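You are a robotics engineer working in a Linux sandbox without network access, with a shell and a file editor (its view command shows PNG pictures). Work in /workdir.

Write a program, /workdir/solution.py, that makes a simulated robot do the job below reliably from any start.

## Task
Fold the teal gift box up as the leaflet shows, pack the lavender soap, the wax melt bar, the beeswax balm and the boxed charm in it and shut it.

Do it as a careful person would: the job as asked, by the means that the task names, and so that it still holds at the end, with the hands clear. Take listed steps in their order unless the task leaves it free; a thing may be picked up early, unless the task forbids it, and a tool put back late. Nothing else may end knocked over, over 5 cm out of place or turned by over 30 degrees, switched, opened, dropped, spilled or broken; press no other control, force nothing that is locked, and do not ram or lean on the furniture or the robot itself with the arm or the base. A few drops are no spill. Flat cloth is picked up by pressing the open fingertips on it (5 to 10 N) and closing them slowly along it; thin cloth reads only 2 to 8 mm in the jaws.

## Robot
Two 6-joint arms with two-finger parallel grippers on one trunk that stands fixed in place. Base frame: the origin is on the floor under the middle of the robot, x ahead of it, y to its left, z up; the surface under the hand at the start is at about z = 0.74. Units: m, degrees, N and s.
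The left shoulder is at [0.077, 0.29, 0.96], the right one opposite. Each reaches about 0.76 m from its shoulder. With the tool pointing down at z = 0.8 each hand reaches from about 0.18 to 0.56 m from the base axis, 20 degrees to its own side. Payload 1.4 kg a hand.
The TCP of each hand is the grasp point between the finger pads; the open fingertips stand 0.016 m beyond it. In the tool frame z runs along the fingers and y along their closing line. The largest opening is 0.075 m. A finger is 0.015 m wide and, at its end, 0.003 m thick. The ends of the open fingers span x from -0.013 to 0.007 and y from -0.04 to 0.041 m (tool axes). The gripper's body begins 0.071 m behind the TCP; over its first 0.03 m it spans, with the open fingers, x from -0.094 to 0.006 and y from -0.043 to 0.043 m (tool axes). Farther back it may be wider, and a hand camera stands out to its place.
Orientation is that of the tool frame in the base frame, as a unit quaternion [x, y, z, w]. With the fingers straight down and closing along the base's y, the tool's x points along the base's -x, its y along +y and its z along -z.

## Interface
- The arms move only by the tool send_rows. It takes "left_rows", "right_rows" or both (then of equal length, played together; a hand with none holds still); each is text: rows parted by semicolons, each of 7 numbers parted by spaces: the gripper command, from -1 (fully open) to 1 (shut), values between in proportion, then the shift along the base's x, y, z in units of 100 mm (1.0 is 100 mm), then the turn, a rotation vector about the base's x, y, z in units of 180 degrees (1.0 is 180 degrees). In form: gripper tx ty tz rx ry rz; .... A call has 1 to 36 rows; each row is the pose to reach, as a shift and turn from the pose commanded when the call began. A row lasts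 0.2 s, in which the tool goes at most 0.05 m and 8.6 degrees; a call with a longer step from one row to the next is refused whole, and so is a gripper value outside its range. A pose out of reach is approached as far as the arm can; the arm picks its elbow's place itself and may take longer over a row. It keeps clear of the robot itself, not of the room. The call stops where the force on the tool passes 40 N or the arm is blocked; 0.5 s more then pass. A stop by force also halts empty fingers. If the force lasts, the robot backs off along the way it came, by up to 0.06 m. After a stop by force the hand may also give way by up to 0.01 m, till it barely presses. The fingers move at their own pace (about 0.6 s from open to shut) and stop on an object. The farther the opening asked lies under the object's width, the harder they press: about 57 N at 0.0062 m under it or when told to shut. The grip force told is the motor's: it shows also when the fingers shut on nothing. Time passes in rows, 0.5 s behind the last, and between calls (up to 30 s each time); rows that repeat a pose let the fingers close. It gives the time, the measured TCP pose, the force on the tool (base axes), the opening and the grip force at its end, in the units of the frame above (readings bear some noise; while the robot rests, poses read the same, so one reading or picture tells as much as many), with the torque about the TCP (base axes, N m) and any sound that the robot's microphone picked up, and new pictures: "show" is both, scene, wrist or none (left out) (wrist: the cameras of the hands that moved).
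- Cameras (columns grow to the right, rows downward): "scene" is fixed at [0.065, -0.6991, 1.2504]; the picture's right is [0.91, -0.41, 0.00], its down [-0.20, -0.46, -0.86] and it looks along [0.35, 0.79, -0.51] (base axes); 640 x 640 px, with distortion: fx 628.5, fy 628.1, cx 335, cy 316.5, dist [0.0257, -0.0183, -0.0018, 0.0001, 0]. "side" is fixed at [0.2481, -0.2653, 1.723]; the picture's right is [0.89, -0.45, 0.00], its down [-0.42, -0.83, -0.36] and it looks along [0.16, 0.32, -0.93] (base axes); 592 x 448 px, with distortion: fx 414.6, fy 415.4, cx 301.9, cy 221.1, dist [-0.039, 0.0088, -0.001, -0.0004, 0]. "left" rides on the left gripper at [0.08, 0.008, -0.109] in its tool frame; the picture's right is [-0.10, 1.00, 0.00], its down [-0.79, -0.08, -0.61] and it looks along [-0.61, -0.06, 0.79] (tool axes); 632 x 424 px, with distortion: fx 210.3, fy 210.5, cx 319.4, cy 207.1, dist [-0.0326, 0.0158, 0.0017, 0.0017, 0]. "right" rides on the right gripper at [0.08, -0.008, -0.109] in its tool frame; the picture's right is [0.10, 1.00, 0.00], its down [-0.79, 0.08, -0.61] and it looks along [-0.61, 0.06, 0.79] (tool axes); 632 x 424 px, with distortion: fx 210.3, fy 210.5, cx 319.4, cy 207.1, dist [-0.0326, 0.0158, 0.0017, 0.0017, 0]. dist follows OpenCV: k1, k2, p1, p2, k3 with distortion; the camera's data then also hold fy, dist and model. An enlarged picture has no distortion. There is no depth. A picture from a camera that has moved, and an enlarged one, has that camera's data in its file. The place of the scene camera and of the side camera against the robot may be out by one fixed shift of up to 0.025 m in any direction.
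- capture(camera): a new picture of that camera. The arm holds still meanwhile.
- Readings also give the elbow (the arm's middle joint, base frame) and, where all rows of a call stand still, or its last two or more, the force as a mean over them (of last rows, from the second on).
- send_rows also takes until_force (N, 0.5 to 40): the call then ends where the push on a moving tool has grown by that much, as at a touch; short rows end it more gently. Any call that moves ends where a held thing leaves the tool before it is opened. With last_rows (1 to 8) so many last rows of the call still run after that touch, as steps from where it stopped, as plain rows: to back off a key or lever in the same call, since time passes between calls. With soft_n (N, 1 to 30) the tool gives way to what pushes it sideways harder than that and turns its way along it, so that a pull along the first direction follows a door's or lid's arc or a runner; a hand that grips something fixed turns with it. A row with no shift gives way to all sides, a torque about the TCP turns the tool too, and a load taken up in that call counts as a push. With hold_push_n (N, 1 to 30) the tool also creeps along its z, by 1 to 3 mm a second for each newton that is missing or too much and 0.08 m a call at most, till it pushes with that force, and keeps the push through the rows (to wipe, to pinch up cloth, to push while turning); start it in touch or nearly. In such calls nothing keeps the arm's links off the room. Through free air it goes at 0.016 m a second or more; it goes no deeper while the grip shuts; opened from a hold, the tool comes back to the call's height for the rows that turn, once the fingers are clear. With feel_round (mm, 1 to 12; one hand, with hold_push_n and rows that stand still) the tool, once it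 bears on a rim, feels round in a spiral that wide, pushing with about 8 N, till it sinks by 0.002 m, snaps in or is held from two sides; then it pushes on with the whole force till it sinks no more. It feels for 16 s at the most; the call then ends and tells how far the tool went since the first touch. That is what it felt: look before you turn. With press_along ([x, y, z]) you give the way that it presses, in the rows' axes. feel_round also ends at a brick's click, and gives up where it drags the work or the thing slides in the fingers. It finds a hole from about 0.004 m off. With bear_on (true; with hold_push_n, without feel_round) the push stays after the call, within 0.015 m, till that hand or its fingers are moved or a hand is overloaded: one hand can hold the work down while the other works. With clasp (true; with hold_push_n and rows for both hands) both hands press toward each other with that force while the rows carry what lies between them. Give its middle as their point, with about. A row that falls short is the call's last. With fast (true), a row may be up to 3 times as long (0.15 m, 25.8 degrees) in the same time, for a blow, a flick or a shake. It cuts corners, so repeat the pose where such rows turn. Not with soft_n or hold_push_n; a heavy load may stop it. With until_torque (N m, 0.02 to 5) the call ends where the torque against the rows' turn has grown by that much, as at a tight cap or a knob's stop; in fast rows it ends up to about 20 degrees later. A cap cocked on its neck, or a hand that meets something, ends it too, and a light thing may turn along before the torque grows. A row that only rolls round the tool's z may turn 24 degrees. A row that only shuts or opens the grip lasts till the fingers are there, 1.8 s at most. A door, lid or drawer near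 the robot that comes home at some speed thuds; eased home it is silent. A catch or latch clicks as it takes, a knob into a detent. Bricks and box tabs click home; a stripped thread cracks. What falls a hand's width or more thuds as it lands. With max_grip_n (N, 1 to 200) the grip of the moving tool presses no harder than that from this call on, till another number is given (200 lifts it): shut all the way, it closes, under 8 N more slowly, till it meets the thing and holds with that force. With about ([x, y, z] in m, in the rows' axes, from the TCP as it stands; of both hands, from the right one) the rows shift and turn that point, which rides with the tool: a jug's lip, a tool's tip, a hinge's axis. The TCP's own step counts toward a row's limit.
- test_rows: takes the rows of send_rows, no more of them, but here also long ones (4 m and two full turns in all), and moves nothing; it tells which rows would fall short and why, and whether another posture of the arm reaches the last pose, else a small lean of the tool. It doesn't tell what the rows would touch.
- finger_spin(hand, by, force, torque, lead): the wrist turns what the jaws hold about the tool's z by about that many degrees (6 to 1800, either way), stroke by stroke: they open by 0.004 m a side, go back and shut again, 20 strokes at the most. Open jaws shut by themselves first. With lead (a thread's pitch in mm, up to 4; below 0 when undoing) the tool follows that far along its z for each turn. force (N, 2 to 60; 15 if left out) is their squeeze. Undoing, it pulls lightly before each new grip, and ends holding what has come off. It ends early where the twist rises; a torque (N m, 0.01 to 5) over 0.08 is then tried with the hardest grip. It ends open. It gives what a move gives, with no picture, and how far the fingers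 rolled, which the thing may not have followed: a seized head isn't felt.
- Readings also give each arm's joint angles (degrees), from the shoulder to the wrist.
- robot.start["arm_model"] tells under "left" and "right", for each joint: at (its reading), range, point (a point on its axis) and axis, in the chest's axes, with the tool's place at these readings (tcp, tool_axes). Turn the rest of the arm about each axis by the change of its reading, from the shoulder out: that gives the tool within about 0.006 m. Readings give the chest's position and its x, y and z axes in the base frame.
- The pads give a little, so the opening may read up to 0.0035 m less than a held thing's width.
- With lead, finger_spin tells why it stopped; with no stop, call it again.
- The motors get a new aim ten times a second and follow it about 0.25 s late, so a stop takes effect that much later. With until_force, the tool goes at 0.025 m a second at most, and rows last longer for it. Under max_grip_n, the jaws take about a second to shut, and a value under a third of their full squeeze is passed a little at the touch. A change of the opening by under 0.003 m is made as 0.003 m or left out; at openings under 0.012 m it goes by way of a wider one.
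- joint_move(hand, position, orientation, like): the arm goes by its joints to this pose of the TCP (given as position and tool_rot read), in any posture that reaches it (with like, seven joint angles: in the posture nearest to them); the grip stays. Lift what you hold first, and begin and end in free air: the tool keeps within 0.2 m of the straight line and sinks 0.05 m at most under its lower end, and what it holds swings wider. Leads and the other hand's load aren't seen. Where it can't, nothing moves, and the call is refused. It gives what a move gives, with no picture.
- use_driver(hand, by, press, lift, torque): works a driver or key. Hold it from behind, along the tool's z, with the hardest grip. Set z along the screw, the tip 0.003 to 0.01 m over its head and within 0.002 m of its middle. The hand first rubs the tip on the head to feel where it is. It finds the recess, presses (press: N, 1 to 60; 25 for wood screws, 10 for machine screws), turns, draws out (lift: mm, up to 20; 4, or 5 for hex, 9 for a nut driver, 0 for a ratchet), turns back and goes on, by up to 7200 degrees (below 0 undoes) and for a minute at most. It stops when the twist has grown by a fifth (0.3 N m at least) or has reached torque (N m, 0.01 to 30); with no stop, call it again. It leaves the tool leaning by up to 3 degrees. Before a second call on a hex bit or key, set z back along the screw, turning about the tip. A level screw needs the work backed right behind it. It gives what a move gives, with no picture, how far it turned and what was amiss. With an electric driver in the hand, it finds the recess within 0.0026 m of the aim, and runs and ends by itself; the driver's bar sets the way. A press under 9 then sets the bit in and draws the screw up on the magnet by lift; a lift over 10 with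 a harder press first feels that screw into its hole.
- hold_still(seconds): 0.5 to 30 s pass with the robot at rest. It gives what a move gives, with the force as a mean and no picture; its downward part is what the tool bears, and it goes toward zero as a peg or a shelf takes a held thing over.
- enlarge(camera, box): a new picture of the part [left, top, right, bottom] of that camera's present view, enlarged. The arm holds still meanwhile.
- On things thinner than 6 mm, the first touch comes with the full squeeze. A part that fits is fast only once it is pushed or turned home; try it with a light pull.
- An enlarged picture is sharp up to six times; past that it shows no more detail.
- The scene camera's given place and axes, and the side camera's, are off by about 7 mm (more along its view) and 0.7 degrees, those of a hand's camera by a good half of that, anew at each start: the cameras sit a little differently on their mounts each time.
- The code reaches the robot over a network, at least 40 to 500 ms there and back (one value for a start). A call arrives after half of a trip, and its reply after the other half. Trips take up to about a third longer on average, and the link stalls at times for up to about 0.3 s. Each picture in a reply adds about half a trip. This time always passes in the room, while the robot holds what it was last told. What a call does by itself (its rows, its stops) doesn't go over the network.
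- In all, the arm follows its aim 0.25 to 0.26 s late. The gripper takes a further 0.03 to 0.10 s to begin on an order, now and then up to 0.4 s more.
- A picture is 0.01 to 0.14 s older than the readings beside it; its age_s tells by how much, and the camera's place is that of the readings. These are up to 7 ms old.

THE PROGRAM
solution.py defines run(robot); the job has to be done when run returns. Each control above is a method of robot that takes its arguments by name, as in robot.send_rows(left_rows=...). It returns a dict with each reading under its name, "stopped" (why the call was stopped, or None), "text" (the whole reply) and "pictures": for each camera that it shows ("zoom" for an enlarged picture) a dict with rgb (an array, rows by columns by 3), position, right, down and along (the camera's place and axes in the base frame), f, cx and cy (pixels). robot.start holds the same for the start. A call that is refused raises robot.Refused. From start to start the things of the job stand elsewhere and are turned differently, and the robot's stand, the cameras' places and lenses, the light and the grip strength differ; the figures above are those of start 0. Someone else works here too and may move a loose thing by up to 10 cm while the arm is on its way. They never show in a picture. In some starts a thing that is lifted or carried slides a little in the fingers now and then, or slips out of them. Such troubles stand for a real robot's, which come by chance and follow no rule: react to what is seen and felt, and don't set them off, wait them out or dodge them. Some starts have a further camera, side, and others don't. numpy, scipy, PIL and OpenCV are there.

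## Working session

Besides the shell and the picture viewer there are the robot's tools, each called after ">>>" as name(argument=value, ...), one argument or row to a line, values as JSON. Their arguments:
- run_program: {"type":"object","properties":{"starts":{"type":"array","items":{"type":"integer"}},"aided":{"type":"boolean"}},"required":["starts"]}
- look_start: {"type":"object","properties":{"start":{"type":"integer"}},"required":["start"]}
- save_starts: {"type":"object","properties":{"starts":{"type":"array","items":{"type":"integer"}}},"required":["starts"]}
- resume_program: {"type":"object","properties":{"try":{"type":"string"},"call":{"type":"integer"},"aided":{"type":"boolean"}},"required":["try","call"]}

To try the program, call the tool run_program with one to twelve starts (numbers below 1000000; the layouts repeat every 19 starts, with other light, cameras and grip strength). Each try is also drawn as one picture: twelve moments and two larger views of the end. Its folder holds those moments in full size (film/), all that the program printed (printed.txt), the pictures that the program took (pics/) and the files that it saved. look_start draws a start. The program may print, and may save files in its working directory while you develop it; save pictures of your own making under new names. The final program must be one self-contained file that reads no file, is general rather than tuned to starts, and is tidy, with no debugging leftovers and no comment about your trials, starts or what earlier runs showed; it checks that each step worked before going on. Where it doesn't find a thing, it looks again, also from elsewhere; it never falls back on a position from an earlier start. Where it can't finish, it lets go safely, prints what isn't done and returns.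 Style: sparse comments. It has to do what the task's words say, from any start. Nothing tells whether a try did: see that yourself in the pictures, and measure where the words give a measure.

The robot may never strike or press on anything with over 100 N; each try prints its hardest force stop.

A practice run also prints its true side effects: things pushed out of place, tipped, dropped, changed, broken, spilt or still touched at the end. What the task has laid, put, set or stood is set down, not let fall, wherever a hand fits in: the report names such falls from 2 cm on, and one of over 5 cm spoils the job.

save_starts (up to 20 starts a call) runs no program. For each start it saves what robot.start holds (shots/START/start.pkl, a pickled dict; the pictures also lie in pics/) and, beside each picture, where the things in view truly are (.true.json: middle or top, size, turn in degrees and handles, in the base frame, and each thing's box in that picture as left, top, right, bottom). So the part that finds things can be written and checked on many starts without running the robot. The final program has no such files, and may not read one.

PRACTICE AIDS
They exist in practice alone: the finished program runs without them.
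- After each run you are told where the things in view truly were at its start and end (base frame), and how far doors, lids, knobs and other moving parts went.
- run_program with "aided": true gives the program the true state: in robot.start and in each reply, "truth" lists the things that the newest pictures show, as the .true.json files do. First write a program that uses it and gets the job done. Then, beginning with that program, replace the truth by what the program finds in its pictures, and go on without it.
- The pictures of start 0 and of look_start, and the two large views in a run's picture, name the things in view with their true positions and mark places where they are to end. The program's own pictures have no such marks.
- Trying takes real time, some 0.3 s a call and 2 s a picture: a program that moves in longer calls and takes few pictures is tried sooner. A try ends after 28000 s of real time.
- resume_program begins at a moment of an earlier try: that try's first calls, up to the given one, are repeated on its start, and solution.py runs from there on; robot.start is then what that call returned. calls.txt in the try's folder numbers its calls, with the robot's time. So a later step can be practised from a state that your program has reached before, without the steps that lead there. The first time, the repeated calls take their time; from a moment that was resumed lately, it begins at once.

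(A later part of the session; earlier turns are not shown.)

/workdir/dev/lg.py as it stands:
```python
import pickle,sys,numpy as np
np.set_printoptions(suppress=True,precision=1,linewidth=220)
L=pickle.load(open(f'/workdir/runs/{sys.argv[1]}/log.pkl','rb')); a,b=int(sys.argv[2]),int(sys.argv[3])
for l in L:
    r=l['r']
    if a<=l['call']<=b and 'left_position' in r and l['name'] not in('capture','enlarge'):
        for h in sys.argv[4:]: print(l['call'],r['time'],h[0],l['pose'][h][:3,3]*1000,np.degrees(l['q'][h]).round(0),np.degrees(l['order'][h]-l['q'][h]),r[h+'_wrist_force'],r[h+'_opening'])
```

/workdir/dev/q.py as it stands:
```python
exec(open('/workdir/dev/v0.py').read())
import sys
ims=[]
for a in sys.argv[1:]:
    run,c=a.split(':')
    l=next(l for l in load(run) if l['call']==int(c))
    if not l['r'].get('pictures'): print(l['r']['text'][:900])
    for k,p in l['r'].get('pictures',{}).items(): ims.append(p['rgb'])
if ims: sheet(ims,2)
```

```bash
cd /workdir; python3 dev/lg.py 068_start25 438 450 right | cut -c1-150; echo; grep -A4 "^back " runs/068_start19/out.txt | cut -c1-100; n=$(grep -A4 "^back " runs/068_start19/out.txt | grep grip | cut -d' ' -f1); python3 dev/lg.py 068_start19 $((n-3)) $((n+9)) right | cut -c1-150; python3 dev/q.py 068_start25:439 068_start25:451 068_start25:452 068_start25:494
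```

```text
438 806.1 r [ 466.3 -194.1  826.2] [  9.  33. 100.  41.  92.  97.] [ 0.3  1.3 -1.2 -0.4  0.7  0.7] [-4.1, -1.1, 0.1] 0.0289
440 807.7 r [ 464.2 -191.   774.6] [ 10.  39. 102.  34.  92.  98.] [ 0.2  1.3  0.  -1.3  0.6  0.5] [0.3, -0.2, 1.9] 0.0289
441 810.6 r [ 467.9 -190.5  774.7] [ 10.  39. 102.  33.  92.  98.] [ 0.1  1.3 -0.  -0.4  0.5  0.3] [-2.1, -2.2, 4.2] 0.0026
442 816.0 r [ 463.7 -142.2  860.1] [17. 36. 85. 57. 95. 98.] [ 1.  -0.5 -2.4  1.2 -3.7 -1.2] [-2.8, -2.9, -6.8] 0.0033
443 818.2 r [ 462.3 -178.4  820.2] [ 11.  32. 102.  37.  90.  96.] [-0.7  1.5  0.5 -1.2  1.4 -0.2] [-0.4, 0.3, 1.5] 0.003
444 819.2 r [ 463.7 -182.1  817.9] [ 11.  33. 102.  36.  91.  96.] [-0.4  1.3  0.3 -0.5  0.9 -0.2] [0.4, 0.0, 1.3] 0.03
445 820.9 r [ 469.9 -177.4  868.5] [11. 29. 96. 46. 92. 96.] [ 0.2 -1.1 -0.9  0.8  0.7  0.6] [-0.3, -0.3, -2.1] 0.03
446 825.6 r [ 399.7 -280.9  780.9] [-13.  41. 107.  34.  51.  -9.] [ 1.2  3.2  1.3 -1.7 -1.5 -2. ] [-0.6, -6.5, 9.6] 0.0
447 832.2 r [386.5 -29.8 922.3] [28. 25. 93. 42. 68. 32.] [ 0.   1.2 -1.3  0.8  0.5  0.3] [-3.8, -1.7, -0.9] 0.0
448 835.8 r [ 392.  -241.7  847.8] [ -7.  30. 108.  42.  51.  -4.] [-0.3  1.4 -1.3  1.3 -1.2 -1.5] [-3.3, 1.4, -0.5] 0.0
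449 837.7 r [ 332.3 -295.   931.4] [  0.  11. 104.  66.  89.  -1.] [ 0.5 -0.3 -1.2  1.6  2.7  1. ] [-1.1, -0.6, -1.1] 0.0747
450 839.7 r [ 327.6 -300.2  932.9] [  0.  11. 104.  67.  90.  -0.] [ 0.5 -0.2 -1.2  0.4  0.9  0.9] [-0.2, -1.2, -1.4] 0.0747

back right 1.0 (0, -1, 8) pin 0.92 14 [0. 0.] [ 0.02 -0.17 -0.98]
432  look l 257/288 [2 2 0] 
436  look r 60/65 [ 2  1 -1] 
438   grip 0.0026
448  look l 192/218 [1 1 0] bwl=37/40
435 832.9 r [ 450.1 -197.7  826.6] [ 10.  28. 107.  37.  93. 104.] [ 0.2  1.3 -1.   0.4  0.8  0.7] [-3.8, -1.1, 0.1] 0.0288
437 834.7 r [ 444.6 -200.   775.5] [ 10.  35. 110.  28.  93. 105.] [-0.1  1.3  0.5 -1.8  0.6  0.3] [0.9, 0.3, 1.1] 0.0288
438 837.5 r [ 450.  -200.2  776.1] [ 10.  35. 111.  27.  93. 105.] [-0.   1.2  0.4 -0.4  0.3  0.6] [-0.6, -1.0, 3.0] 0.0026
439 843.0 r [ 453.1 -143.8  866.9] [ 18.  32.  90.  55.  94. 104.] [ 0.7  0.3 -2.4  1.3 -3.  -1. ] [-4.1, -2.6, -5.4] 0.0029
440 845.3 r [ 449.8 -186.6  820.7] [ 11.  29. 109.  33.  92. 101.] [-0.5  1.6  0.5 -0.6  1.3  0.6] [-0.3, 0.3, 1.6] 0.0029
441 846.4 r [ 448.3 -189.1  817.5] [ 11.  29. 109.  33.  93. 102.] [-0.5  1.5  0.  -0.3  0.6  0.2] [-0.3, -0.2, 2.2] 0.0298
442 848.0 r [ 448.8 -187.2  866.8] [ 11.  24. 104.  43.  93. 102.] [ 0.3 -1.1 -1.1  0.8  0.7  0.7] [-1.2, -0.3, -1.8] 0.0298
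443 852.7 r [ 361.  -272.1  766.8] [-13.  38. 118.  26.  51.  -2.] [-0.4  1.1  0.5 -1.8 -2.  -2.8] [-0.5, -0.2, 1.6] 0.0
444 859.4 r [380.3 -37.2 922.9] [28. 22. 98. 40. 70. 39.] [ 0.6  1.4 -1.2  0.1  0.4  0.7] [-3.2, -1.5, -1.6] 0.0
445 863.1 r [ 368.3 -243.8  847.7] [ -8.  24. 117.  35.  51.   3.] [-0.4  1.4 -1.3  1.2 -1.3 -1.7] [-3.3, 1.1, 0.3] 0.0
446 865.2 r [ 334.  -295.9  929. ] [  0.  12. 104.  66.  89.   2.] [ 0.6 -0.7 -1.3  2.1  2.5  0.7] [-0.9, -0.5, -1.9] 0.0749
447 867.5 r [ 328.1 -300.4  930.9] [  1.  12. 104.  67.  90.   2.] [ 0.4 -0.7 -1.1  0.5  0.6  0.6] [-0.3, -0.2, -1.4] 0.0749
```

View /tmp/m.png

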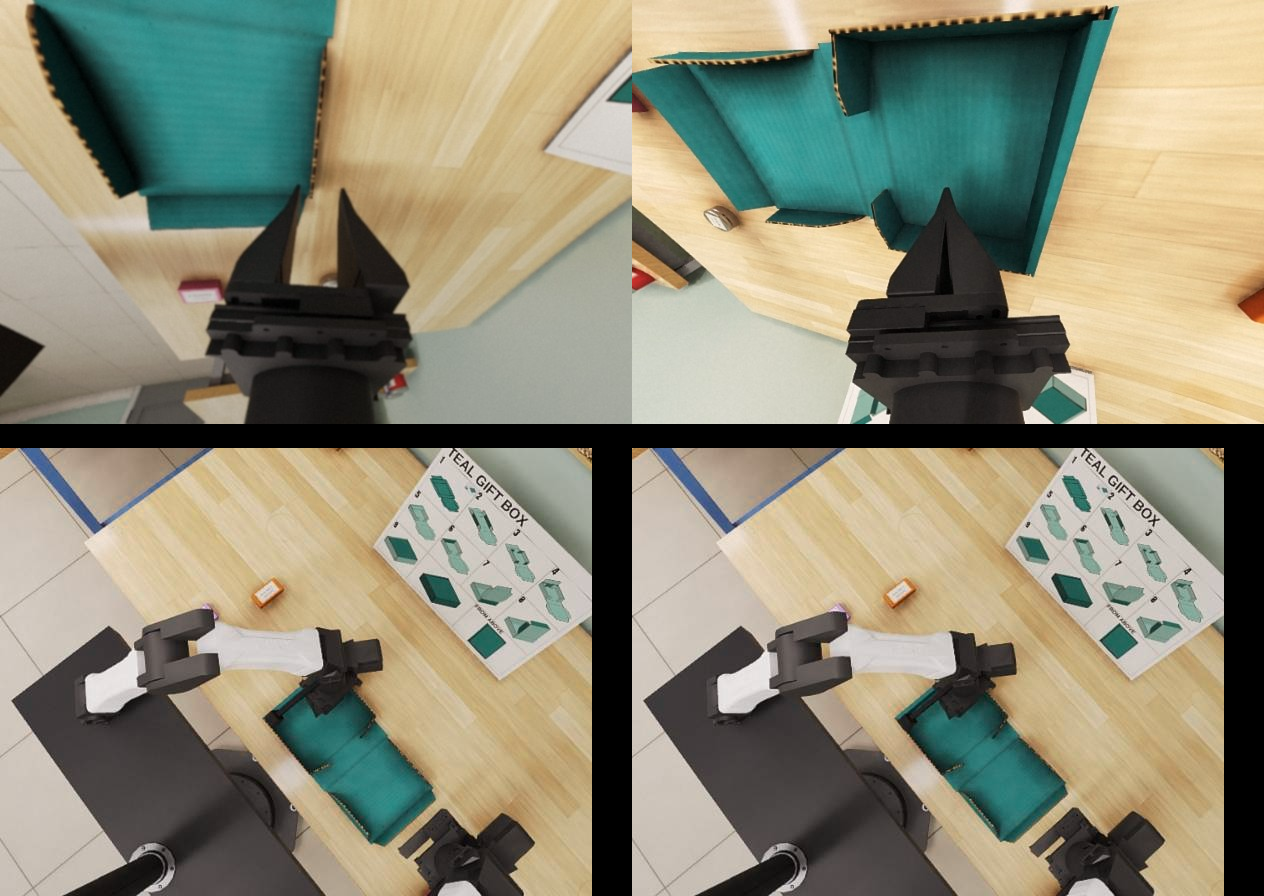

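```bash
cd /workdir; for f in runs/06[678]*/out.txt; do echo "$(echo $f | cut -c6-16) $(grep -B40 'checkpoint fold_ears' $f | grep -oE '(lber|lfer|rber|rfer)=[-0-9]+(/[-0-9]+)?$' | tr '\n' ' ') | $(grep -oE 'bwl=[0-9/]+$' $f | head -1)"; done | grep = ; grep -A200 "checkpoint fold_wings" runs/068_start34/out.txt | head -14 | cut -c1-150;  grep -E "mishap" runs/068_start34/out.txt | cut -c1-150
```

```text
066_start18 rber=99 rfer=99  | bwl=10
066_start7/  | bwl=37
067_start11 rber=-39/-42 lber=87/88 lfer=80/81 rber=86/86 rfer=77/80  | bwl=36/40
067_start14 rber=-41/-43 lber=86/87 lfer=79/81 rber=84/84 rfer=80/83  | bwl=37/40
067_start17 rber=-39/-41 lber=78/79 lfer=80/82 rber=84/86 rfer=76/77  | bwl=37/37
067_start4/ rber=-38/-40 lber=79/79 lfer=78/80 rber=84/84 rfer=80/82  | bwl=38/37
067_start7/ rber=-40/-42 lber=87/86 lfer=77/79 rber=84/88 rfer=78/81  | bwl=37/40
067_start8/ rber=-40/-42 lber=84/87 lfer=80/82 rber=82/82 rfer=79/81  | bwl=38/40
067_start9/ rber=-39/-41 lber=84/85 lfer=81/83 rber=78/78 rfer=76/78  | bwl=37/32
068_start19 lber=93/91 lfer=80/82 rber=84/89 rfer=79/81  | bwl=37/40
068_start20 lber=82/83 lfer=79/81 rber=88/88 rfer=82/84  | bwl=37/40
068_start21 lber=90/90 lfer=80/82 rber=84/89 rfer=78/81  | bwl=37/40
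068_start22 lber=84/84 lfer=77/80 rber=84/89 rfer=77/80  | bwl=38/40
068_start24 lber=81/81 lfer=78/80 rber=78/79 rfer=79/81  | bwl=35/37
068_start25 lber=75/75 lfer=75/77 rber=74/74 rfer=77/80  | bwl=1/2
068_start29 lber=81/83 lfer=80/81 rber=87/89 rfer=83/84  | bwl=37/40
068_start31 lfer=-42/-20 lfer=-42/-20 lfer=-41/-20 lfer=-38/-20 lfer=-33/-20 lber=89/90 lfer=81/83 rber=84/91 rber=84/91 rber=84/91 rber=84/91  | bwl=37/40
068_start34 lber=83/82 lfer=75/77 rber=82/83 rfer=78/80  | 
068_start35 lber=96/96 lfer=78/80 rber=85/86 rfer=77/79  | bwl=37/40
068_start37 lber=93/91 lfer=81/83 rber=84/88 rfer=79/81  | bwl=37/40
checkpoint fold_wings call 332 t 624.9
332 haul left right side 0.9
335  look l 76/87 [-1  3  1] 
337   grip 0.0024
341  look l 80/85 [4 2 0] 
344  look r 91/95 [-1  5  0] 
346   grip 0.0024
348  look l 180/190 [0 3 1] 
357  look l 323/342 [2 3 1] fwl=24/23
front left 1.0 (0, 1, 8) pin 0.66 22 [30. -0.] [ 0.13  0.48 -0.87]
359  look r 203/210 [-1  5  0] 
363  look l 121/127 [1 4 0] 
366 plunge 5 [-40.35  -0.42  41.98]
367 plunge 10 [-40.96  -0.27  40.64]
369 mishap [0.375, 0.017, 0.741] 178.0 0 fwl=87 wtp=86 iwl=23 lse=91 lfer=102 lber=81 rse=89 rfer=89 rber=83
420 mishap [0.374, 0.018, 0.742] 178.0 0 fwl=6 wtp=155 iwl=21 lse=61 lfer=73 rse=86 rfer=115
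462 mishap [0.372, 0.016, 0.742] 177.0 0 fwl=8 rfer=117 rlwg=101
503 mishap [0.371, 0.011, 0.742] 175.0 0 
544 mishap [0.368, 0.005, 0.741] 175.0 0 iwl=19
590 mishap [0.383, 0.017, 0.741] 179.0 0 lse=55 rse=84
631 mishap [0.385, 0.015, 0.741] 178.0 0 rse=82
672 mishap [0.385, 0.01, 0.741] 177.0 0 
```

```bash
cd /workdir; grep -A200 "checkpoint pack" runs/068_start31/out.txt | grep -vE " look . [0-9/]+  $" | grep -vE "look . [0-9/]+ \[.*bwl" | head -32 | cut -c1-150; grep -B8 "is not seen" runs/068_start31/out.txt | head -12 | cut -c1-120; for k in 19 20 21 22 24 29 35 37; do grep -E "ajar|tucked| over | flush" runs/068_start$k/out.txt | cut -d']' -f2 | tr '\n' '|' | cut -c1-230; echo; done
```

```text
checkpoint pack call 635 t 1371.2
638  look l 251/277 [1 2 0] 
642 shut left 1.0 ('front wall', 108, 0, 1, 8) ('back wall', 180, 0, -1, 8)
649 ajar [0.383, 0.025, 0.741] 180.0 0 bwl=90 ld=65 rber=90
654   nudged 4.5 -5.484284473209616
656 tucked [0.384, 0.025, 0.741] 180.0 0 ld=71 lfp=121 rfer=89
661 over [0.384, 0.027, 0.741] 180.0 0 bwl=86 ld=77 lfp=65
663 flush [0.384, 0.027, 0.741] 180.0 0 ld=91 lfp=1
677 studied 5 bwl=50/50 ld=51/52 lfp=30/26
Mishap: the lid has sprung open
678 mishap [0.384, 0.027, 0.741] 180.0 0 bwl=49 ld=52 lfp=26
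698 studied 5 bwl=49/50 ld=51/52 lfp=29/26
701  look l 224/247 [-1  3 -1] 
705 shut left 1.0 ('front wall', 108, 0, 1, 8) ('back wall', 180, 0, -1, 35)
712 ajar [0.389, 0.088, 0.741] -174.0 0 wtp=82 iwl=96 bwl=70 ld=60 lfp=28 rber=98 rlwg=104
717   nudged 4.5 -6.644928747272461
719 tucked [0.387, 0.115, 0.741] -174.0 0 bwl=44 ld=69 lfp=101 rse=91 rber=90 rlwg=101
724 over [0.393, 0.127, 0.741] -179.0 0 bwl=42 ld=49 lfp=58 lse=91
726 flush [0.397, 0.133, 0.741] 178.0 0 bwl=38 ld=52
740 studied 5 bwl=40/42 ld=49/46 lfp=54/55
Mishap: the lid has sprung open
741 mishap [0.397, 0.133, 0.741] 179.0 0 lfp=55
761 studied 5 bwl=40/42 ld=48/46 lfp=54/55
761 haul left right side 0.88
764  look l 170/192 [-1  1 -1] 
766   grip 0.0024
770  look l 178/201 [-4 -1 -1] 
773  look l 278/307 [1 2 0] 
Mishap: no hand can fold the back wall
778 mishap [0.381, 0.023, 0.741] -180.0 0 rse=89
799 studied 5 bwl=40/39 ld=39/43 lfp=57/55
802  look l 186/200 [ 2  2 -1] rber=84/91
554   sight beeswax balm 0.58 [ 2. -0. 67.]
556   sight lavender soap 0.78 [-6.  7. -0.]
556   sight wax melt bar 0.73 [-3.  3. -0.]
556   sight beeswax balm 0.42 [-5.  0. 68.]
556   sight beeswax balm 0.41 [-6.  2. 67.]
556   sight boxed charm 0.35 [-1. -3.  8.]
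568   sight boxed charm 0.39 [ 1.  2. -4.]
570   sight boxed charm 0.38 [ 5.  8. -4.]
Mishap: the boxed charm is not seen
 177.0 0 fwl=89 wtp=82 iwl=96 bwl=90 ld=71 lfp=58 lber=90 llwg=101 rber=90 rlwg=101| 177.0 0 bwl=86 ld=83 lfp=108 lfer=89 rfer=89| 177.0 0 lfp=91| 177.0 0 ld=92 lfp=86|

 180.0 0 bwl=90 ld=68 lber=90 rber=90| 180.0 0 bwl=86 ld=81 lfp=106| 180.0 0 lfp=91| 180.0 0 ld=92 lfp=86|

 178.0 0 fwl=89 wtp=80 iwl=98 bwl=90 ld=71 lfp=58 llwg=101 rlwg=101| 178.0 0 ld=76 lfp=109 lfer=89 rfer=89| 179.0 0 ld=79 lfp=95| 179.0 0 bwl=87 ld=92 lfp=87|

 -180.0 0 bwl=90 ld=70 lfp=58 lber=90 llwg=101 rlwg=101| -180.0 0 bwl=88 ld=80 lfp=104| -180.0 0 bwl=86 ld=83 lfp=91| -180.0 0 ld=92 lfp=86|

 -180.0 0 fwl=89 wtp=79 iwl=99 bwl=90 ld=72 lfp=58 lber=90 llwg=100 rber=90 rlwg=100| -180.0 0 bwl=86 ld=82 lfp=102 lfer=89 rfer=89| -180.0 0 ld=84 lfp=91| -180.0 0 ld=92 lfp=86|

 177.0 0 fwl=89 wtp=82 iwl=96 bwl=90 ld=71 lfp=59 lber=90 llwg=100 rber=90 rlwg=100| 177.0 0 bwl=86 ld=83 lfp=100 lfer=89 rfer=89| 177.0 0 lfp=91| 177.0 0 ld=92 lfp=86|

 -180.0 0 fwl=89 wtp=80 iwl=98 bwl=90 ld=69 lfp=58 rber=90 rlwg=99| -180.0 0 bwl=86 ld=82 lfp=105 lfer=89 lber=89 rfer=89| -180.0 0 lfp=91| -180.0 0 ld=92 lfp=86|

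 -180.0 0 bwl=90 ld=72 lber=91 rber=90| -180.0 0 bwl=88 ld=81 lfp=101| -180.0 0 ld=83 lfp=92| -180.0 0 ld=92 lfp=86 lber=89|
```

```bash
cd /workdir; sed -n '/^369 mishap/,/^420 mishap/p' runs/068_start34/out.txt | grep -vE " look . [0-9/]+  $" | cut -c1-130 | tail -12; python3 dev/lg.py 068_start34 362 368 left | cut -c1-150;  python3 dev/q.py 068_start34:357 068_start34:363 068_start34:369 068_start34:420; python3 - <<'E'
import cv2,numpy as np
a=cv2.imread('/tmp/m.png'); print(a.shape)
E
```

```text
402 plunge 5 [-50.27  -4.69  20.79]
405 squeezed 0.0126
406   leaned 0.0084 [array([-3.2,  1.3, 10.9]), array([-1.2, -3.1, 18.4])]
408 squeezed 0.0
409   leaned 0.0 [array([-3.4,  2.5,  6.5]), array([-0.6, -3.4, 18.4])]
411 squeezed 0.0
412   leaned 0.0 [array([-2.7,  2.6,  5. ]), array([-0.9, -3.3, 18.3])]
414 squeezed 0.0
415   leaned 0.0 [array([-3.8,  2.8,  6.8]), array([-0.9, -4.6, 16.8])]
419  look l FAILED
Mishap: the box is not seen where it should be
420 mishap [0.374, 0.018, 0.742] 178.0 0 fwl=6 wtp=155 iwl=21 lse=61 lfer=73 rse=86 rfer=115
362 690.3 l [383.  211.3 814.9] [  5.  28. 112.  34.  68.   7.] [ 0.2  0.9 -0.4  0.1 -0.7 -0.8] [-3.1, 0.4, 1.0] 0.0
364 693.4 l [378.8 203.1 756.7] [ -2.  41. 115.  20.  48.   3.] [ 0.4 -1.   0.1 -0.6 -0.1  0.9] [2.8, 1.1, -2.1] 0.0
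365 699.5 l [379.7  91.1 790.5] [ 22.  34. 109.  23.  69.  25.] [-0.1  2.3  1.7  1.7  5.2 -0.9] [0.6, -1.5, 6.7] 0.0467
366 701.1 l [378.8  87.7 794.2] [ 27.  37. 101.  35.  82.  27.] [ 0.8  4.5  0.5 -0.9  5.4  0.8] [-2.2, 3.9, 13.9] 0.0465
367 702.9 l [378.7  88.5 792.7] [ 27.  37. 101.  35.  81.  27.] [ 0.7  5.6  1.6 -0.3  8.1  0.1] [-2.6, 3.1, 19.0] 0.0466
368 705.0 l [378.8  90.2 790.3] [ 27.  37. 101.  35.  82.  27.] [ 0.5  6.9  2.7  0.5 10.6 -0.5] [-3.0, 0.9, 24.7] 0.0467
(896, 1264, 3)
```

View /tmp/m.png

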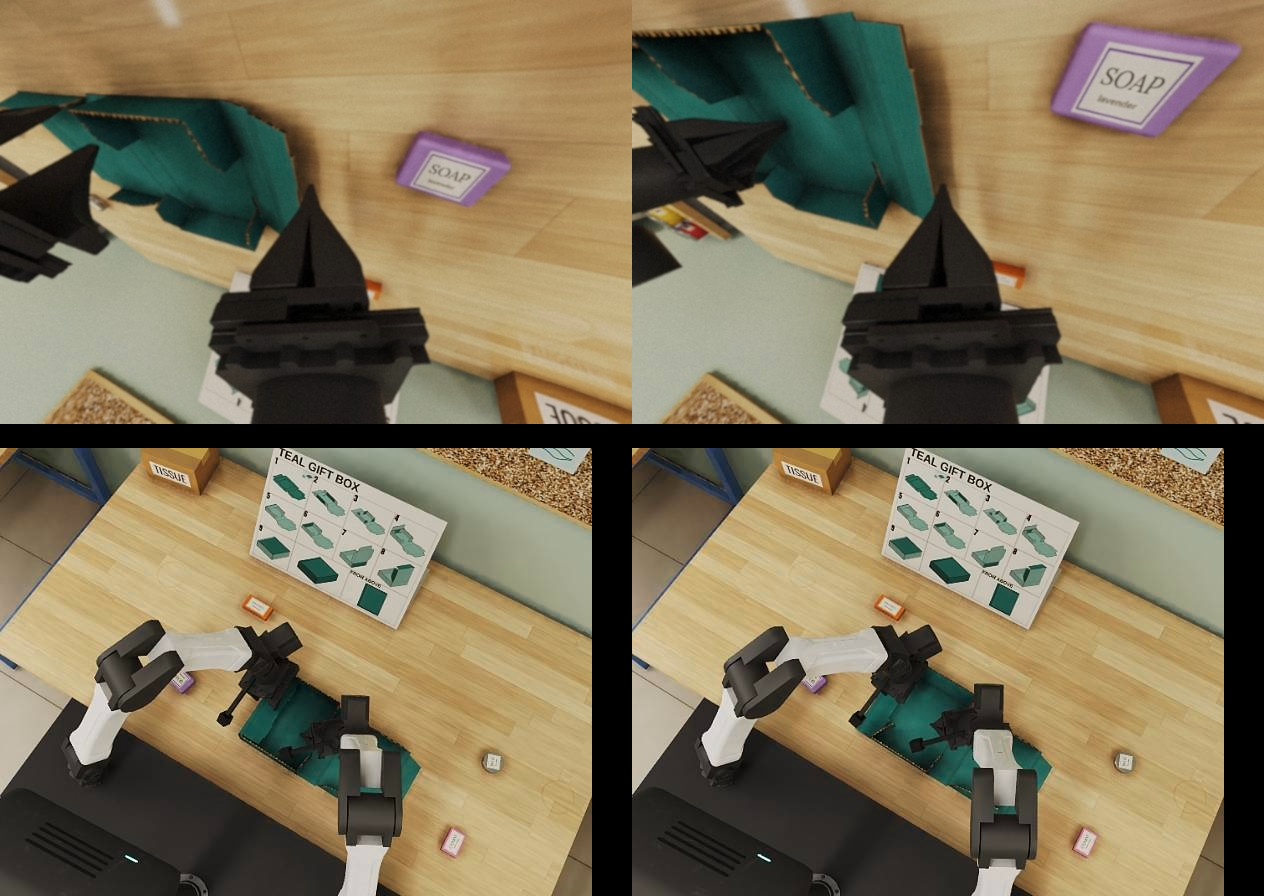

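```bash
cd /workdir; ls; ls dev; wc -l dev/p*.py dev/x_dev.py; cat dev/bx.sh
```

```text
dev
pics
runs
shots
solution.py
start0
a1.py
a2.py
a3.py
a4.py
a5.py
a6.py
bak1
bak2
bak3
base0.py
bx.sh
c1.py
c2.py
c3.py
c4.py
c5.py
c6.py
cal.pkl
e1.py
e10.py
e11.py
e12.py
e13.py
e14.py
e15.py
e16.py
e17.py
e2.py
e3.py
e4.py
e5.py
e6.py
e7.py
e8.py
e9.py
ed.py
fake.py
geo0.py
geo1.py
h1.py
h2.py
i1.py
i2.py
i3.py
i4.py
i5.py
i6.py
i7.py
i8.py
kin0.py
lg.py
m.py
model0.py
mont.py
o.sh
old_twist.py
p1_geom.py
p2_arm.py
p3_body.py
p4_box.py
p5_rig.py
p6_see.py
p7_fold.py
p8_items.py
p9_job.py
q.py
q2.py
q3.py
q4.py
r1.py
r2.py
r3.py
r4.py
t1.py
t2.py
t3.py
t4.py
t5.py
t6.py
t7.py
v0.py
v1.py
v2.py
v3.py
v4.py
v5.py
v6.py
v7.py
w1.py
w2.py
x_cal.py
x_dev.py
x_fold.py
x_rig.py
zooms.pkl
    83 dev/p1_geom.py
   119 dev/p2_arm.py
    32 dev/p3_body.py
    87 dev/p4_box.py
   227 dev/p5_rig.py
   349 dev/p6_see.py
   568 dev/p7_fold.py
   277 dev/p8_items.py
   385 dev/p9_job.py
    72 dev/x_dev.py
  2199 total
cd /workdir; python3 - "$1" <<'P'
import sys,os
parts=[open('dev/%s.py'%f).read() for f in ('p1_geom','p2_arm','p3_body','p4_box','p5_rig','p6_see','p7_fold','p8_items','p9_job','x_dev',sys.argv[1]) if os.path.exists('dev/%s.py'%f)]
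s='\n'.join(parts); compile(s,'s','exec'); open('solution.py','w').write(s)
P
```

```bash
cd /workdir/dev; cat p1_geom.py p2_arm.py p3_body.py
```

```text
import copy
import heapq
import itertools
from collections import namedtuple
from contextlib import suppress

import cv2
import numpy as np
from scipy.optimize import least_squares
from scipy.spatial.transform import Rotation

SIDES = ('left', 'right')
SIGN = {'left': 1, 'right': -1}
TABLE = 0.74
CARD = 0.0028
MM = 0.001


def turn(vector):
    return cv2.Rodrigues(np.asarray(vector, float))[0]


def turn_vector(R):
    return Rotation.from_matrix(R).as_rotvec()


def frame(p=(0, 0, 0), R=None):
    T = np.eye(4)
    T[:3, 3] = p
    if R is not None:
        T[:3, :3] = R
    return T


def rx(deg):
    return turn([np.radians(deg), 0, 0])


def ry(deg):
    return turn([0, np.radians(deg), 0])


def rz(deg):
    return turn([0, 0, np.radians(deg)])


def about(point, R):
    return frame(point - R @ point, R)


def carry(T, points):
    return np.asarray(points, float) @ T[:3, :3].T + T[:3, 3]


def invert(T):
    return frame(-T[:3, :3].T @ T[:3, 3], T[:3, :3].T)


def gap(A, B):
    """The shift and turn, in base axes, that lead from pose A to pose B."""
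    return np.r_[B[:3, 3] - A[:3, 3], turn_vector(B[:3, :3] @ A[:3, :3].T)]


def nudged(T, step):
    return frame(T[:3, 3] + step[:3], turn(step[3:]) @ T[:3, :3])


def squared(R):
    u, _, vt = np.linalg.svd(R)
    return u @ vt


def unit(v):
    v = np.asarray(v, float)
    return v / (np.linalg.norm(v, axis=-1, keepdims=True) + 1e-12)


def wrap(angle, period=360):
    return (angle + period / 2) % period - period / 2


DOWN = np.diag([-1.0, 1.0, -1.0])


def camera_pose(picture):
    return frame(picture['position'], squared(np.stack([picture['right'], picture['down'], picture['along']], 1)))


class Arm:
    """Kinematics of one arm. Its true pose differs from the readings by joint offsets and a shift."""
    FRICTION = np.radians([0.3, 1.15, 0.75, 0.6, 0.6, 0.6])
    STIFFNESS = np.array([80.0, 80.0, 80.0, 10.0, 10.0, 10.0])
    JOINTS = [0, 1, 3, 4, 5, 6]

    def __init__(self, side, start):
        model = start['arm_model'][side]
        chest = np.round(start['chest position'], 3)
        self.side = side
        self.at = np.radians(model['at'])[self.JOINTS]
        self.limits = np.radians(model['range'])[self.JOINTS]
        self.points = np.array(model['point'])[self.JOINTS] + chest
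        self.axes = unit(np.array(model['axis'])[self.JOINTS])
        self.home = frame(np.array(model['tcp']) + chest, squared(np.array(model['tool_axes']).T))
        self.offset, self.local, self.shift = np.zeros(6), np.zeros(6), np.zeros(3)
        self.read(start)
        self.width = self.opening
        self.slacken()
        self.told_mount = invert(self.fk(self.q)) @ camera_pose(start['pictures'][side])
        self.mount = self.told_mount.copy()

    def chain(self, q):
        R, t = np.eye(3), np.zeros(3)
        points, axes = np.empty((6, 3)), np.empty((6, 3))
        for j, (p, a) in enumerate(zip(self.points, self.axes)):
            points[j], axes[j] = R @ p + t, R @ a
            R = R @ turn(a * (q[j] - self.at[j]))
            t = points[j] - R @ p
        return frame(t, R) @ self.home, points, axes

    def fk(self, q):
        return self.chain(q)[0]

    def jacobian(self, q):
        T, points, axes = self.chain(q)
        return T, np.vstack([np.cross(axes, T[:3, 3] - points).T, axes.T])

    def ik(self, target, q):
        q = q.copy()
        for _ in range(40):
            T, J = self.jacobian(q)
            error = gap(T, target)
            if np.abs(error).max() < 2e-5:
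                return q
            step = np.linalg.solve(J.T @ J + 1e-5 * np.eye(6), J.T @ error)
            q += step * min(1.0, 0.4 / np.abs(step).max())
        return None

    def read(self, reply):
        q = np.radians(reply[self.side + '_joint angles'])[self.JOINTS]
        T, J = self.jacobian(q)
        J = J[:3]
        self.q = q + J.T @ np.linalg.solve(J @ J.T + 0.04 * np.eye(3), reply[self.side + '_position'] - T[:3, 3])
        self.opening = reply[self.side + '_opening']
        self.force = np.array(reply[self.side + '_wrist_force'])

    def read_camera(self, picture):
        q = self.ik(camera_pose(picture) @ invert(self.told_mount), self.q)
        self.q = self.q if q is None else q

    def pose(self, q=None):
        return frame(self.shift) @ self.fk((self.q if q is None else q) + self.offset + self.local)

    def solve(self, target, seed):
        """The joint readings at which the tool truly is at the target, or None."""
        slack = self.offset + self.local
        q = self.ik(frame(-self.shift) @ target, seed + slack)
        return q - slack if q is not None and self.margin(q - slack) > 0 else None

    def margin(self, q):
        """Degrees left to the joint limits, or to the stretch of the elbow at which the readings lose track."""
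        bend = q[2] - np.radians(14.5)
        longer = self.shift[:2] @ [np.cos(q[0]), -SIGN[self.side] * np.sin(q[0])] / 0.5186
        true_bend = 2 * np.arccos(np.clip(np.cos(bend / 2) + longer, -1, 1))
        elbow = min(min(bend, true_bend) - np.radians(12), 4 * (np.radians(15) - abs(bend - true_bend)))
        return np.degrees(min((q - self.limits[:, 0]).min(), (self.limits[:, 1] - q).min(), elbow)) - 2

    def seed(self, target):
        reach = heading(target[:3, 3] - self.points[0])
        roll = wrap(heading(-target[:3, 0]) - reach)
        return np.radians([-SIGN[self.side] * reach, 50, 70, 45, 90, SIGN[self.side] * np.clip(roll, -110, 110)])

    def slacken(self):
        self.goal, self.order, self.sent = self.q.copy(), self.q.copy(), self.fk(self.q)
        self.drag, self.push = np.zeros(6), np.zeros(3)
        self.adrift = False

    def aim(self):
        return Aim(self.pose(self.goal), self.width, self.push)

    def head_for(self, q, opening, force):
        """The joint order that brings the readings to q against friction and the force."""
        self.drag = np.clip(self.drag + (q - self.goal) / np.radians(0.15), -1, 1)
        self.goal, self.width, self.push = q, opening, force
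        return self.pushing(q, force) + self.drag * self.FRICTION, opening

    def pushing(self, q, force):
        """The order for this push; one that leads the tool by much more would count as a blocked arm."""
        J = self.jacobian(q)[1][:3]
        lead = J.T @ force / self.STIFFNESS
        return q + lead * 0.122 / max(0.122, np.linalg.norm(J @ lead))

    def give(self, way):
        """Metres that the tool yields for each newton along this way."""
        return ((way @ self.jacobian(self.q)[1][:3]) ** 2 / self.STIFFNESS).sum()

    def rows(self, steps):
        start, rows = self.sent, []
        for self.order, opening in steps:
            self.sent = self.fk(self.order)
            d = gap(start, self.sent)
            rows.append([np.clip(1 - 2 * opening / OPEN, -1, 1), *d[:3] * 10, *d[3:] / np.pi])
        return ';'.join(' '.join(f'{x:.5f}' for x in row) for row in rows)

# Balls (x, y, z, radius) that cover a hand and one of its fingers, in tool axes.
SHELL = MM * np.array([
    [-20, 24, -88, 24], [-20, -24, -88, 24], [-66, 24, -88, 24], [-66, -24, -88, 24], [-85, 0, -110, 18],
    [-44, 0, -120, 33], [-44, 0, -155, 33], [-44, 0, -190, 33], [87, 0, -118, 25], [50, 0, -125, 14],
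    [15, 0, -130, 14]])
FINGER = MM * np.array([
    [-2, 2, 9, 7], [-6, 4, -10, 12], [-12, 6, -34, 17], [-8, 9, -60, 16], [-40, 9, -56, 17], [-75, 9, -66, 16]])


def body(arm, q, opening, as_read=False):
    """Balls that cover the forearm and hand; the fingers' come last."""
    T, p, axes = arm.chain(q if as_read else q + arm.offset + arm.local)
    finger = FINGER + [0, opening / 2, 0, 0]
    hand = np.vstack([SHELL, finger, finger * [1, -1, 1, 1]])
    hand[:, :3] = carry(T, hand[:, :3])
    out = unit((p[4] - p[5]) @ axes[4] * axes[4])
    forearm = [[*(p[2] + (p[3] - p[2]) * s), 0.045] for s in (0, 0.25, 0.5, 0.75, 1)]
    balls = np.vstack([forearm, [*(p[4] + 0.022 * out), 0.04], [*(p[3] + 0.04 * out), 0.035], hand])
    return balls if as_read else balls + [*arm.shift, 0]


def apart(a, b):
    return (np.linalg.norm(a[:, None, :3] - b[None, :, :3], axis=2) - a[:, 3:] - b[:, 3]).min(initial=1.0)


def off_trunk(balls):
    return (np.hypot(np.maximum(balls[:, 0] - 0.17, 0), np.maximum(balls[:, 2] - 0.868, 0)) - balls[:, 3]).min()


def off_table(balls):
    return (balls[:, 2] - balls[:, 3]).min() - TABLE
```

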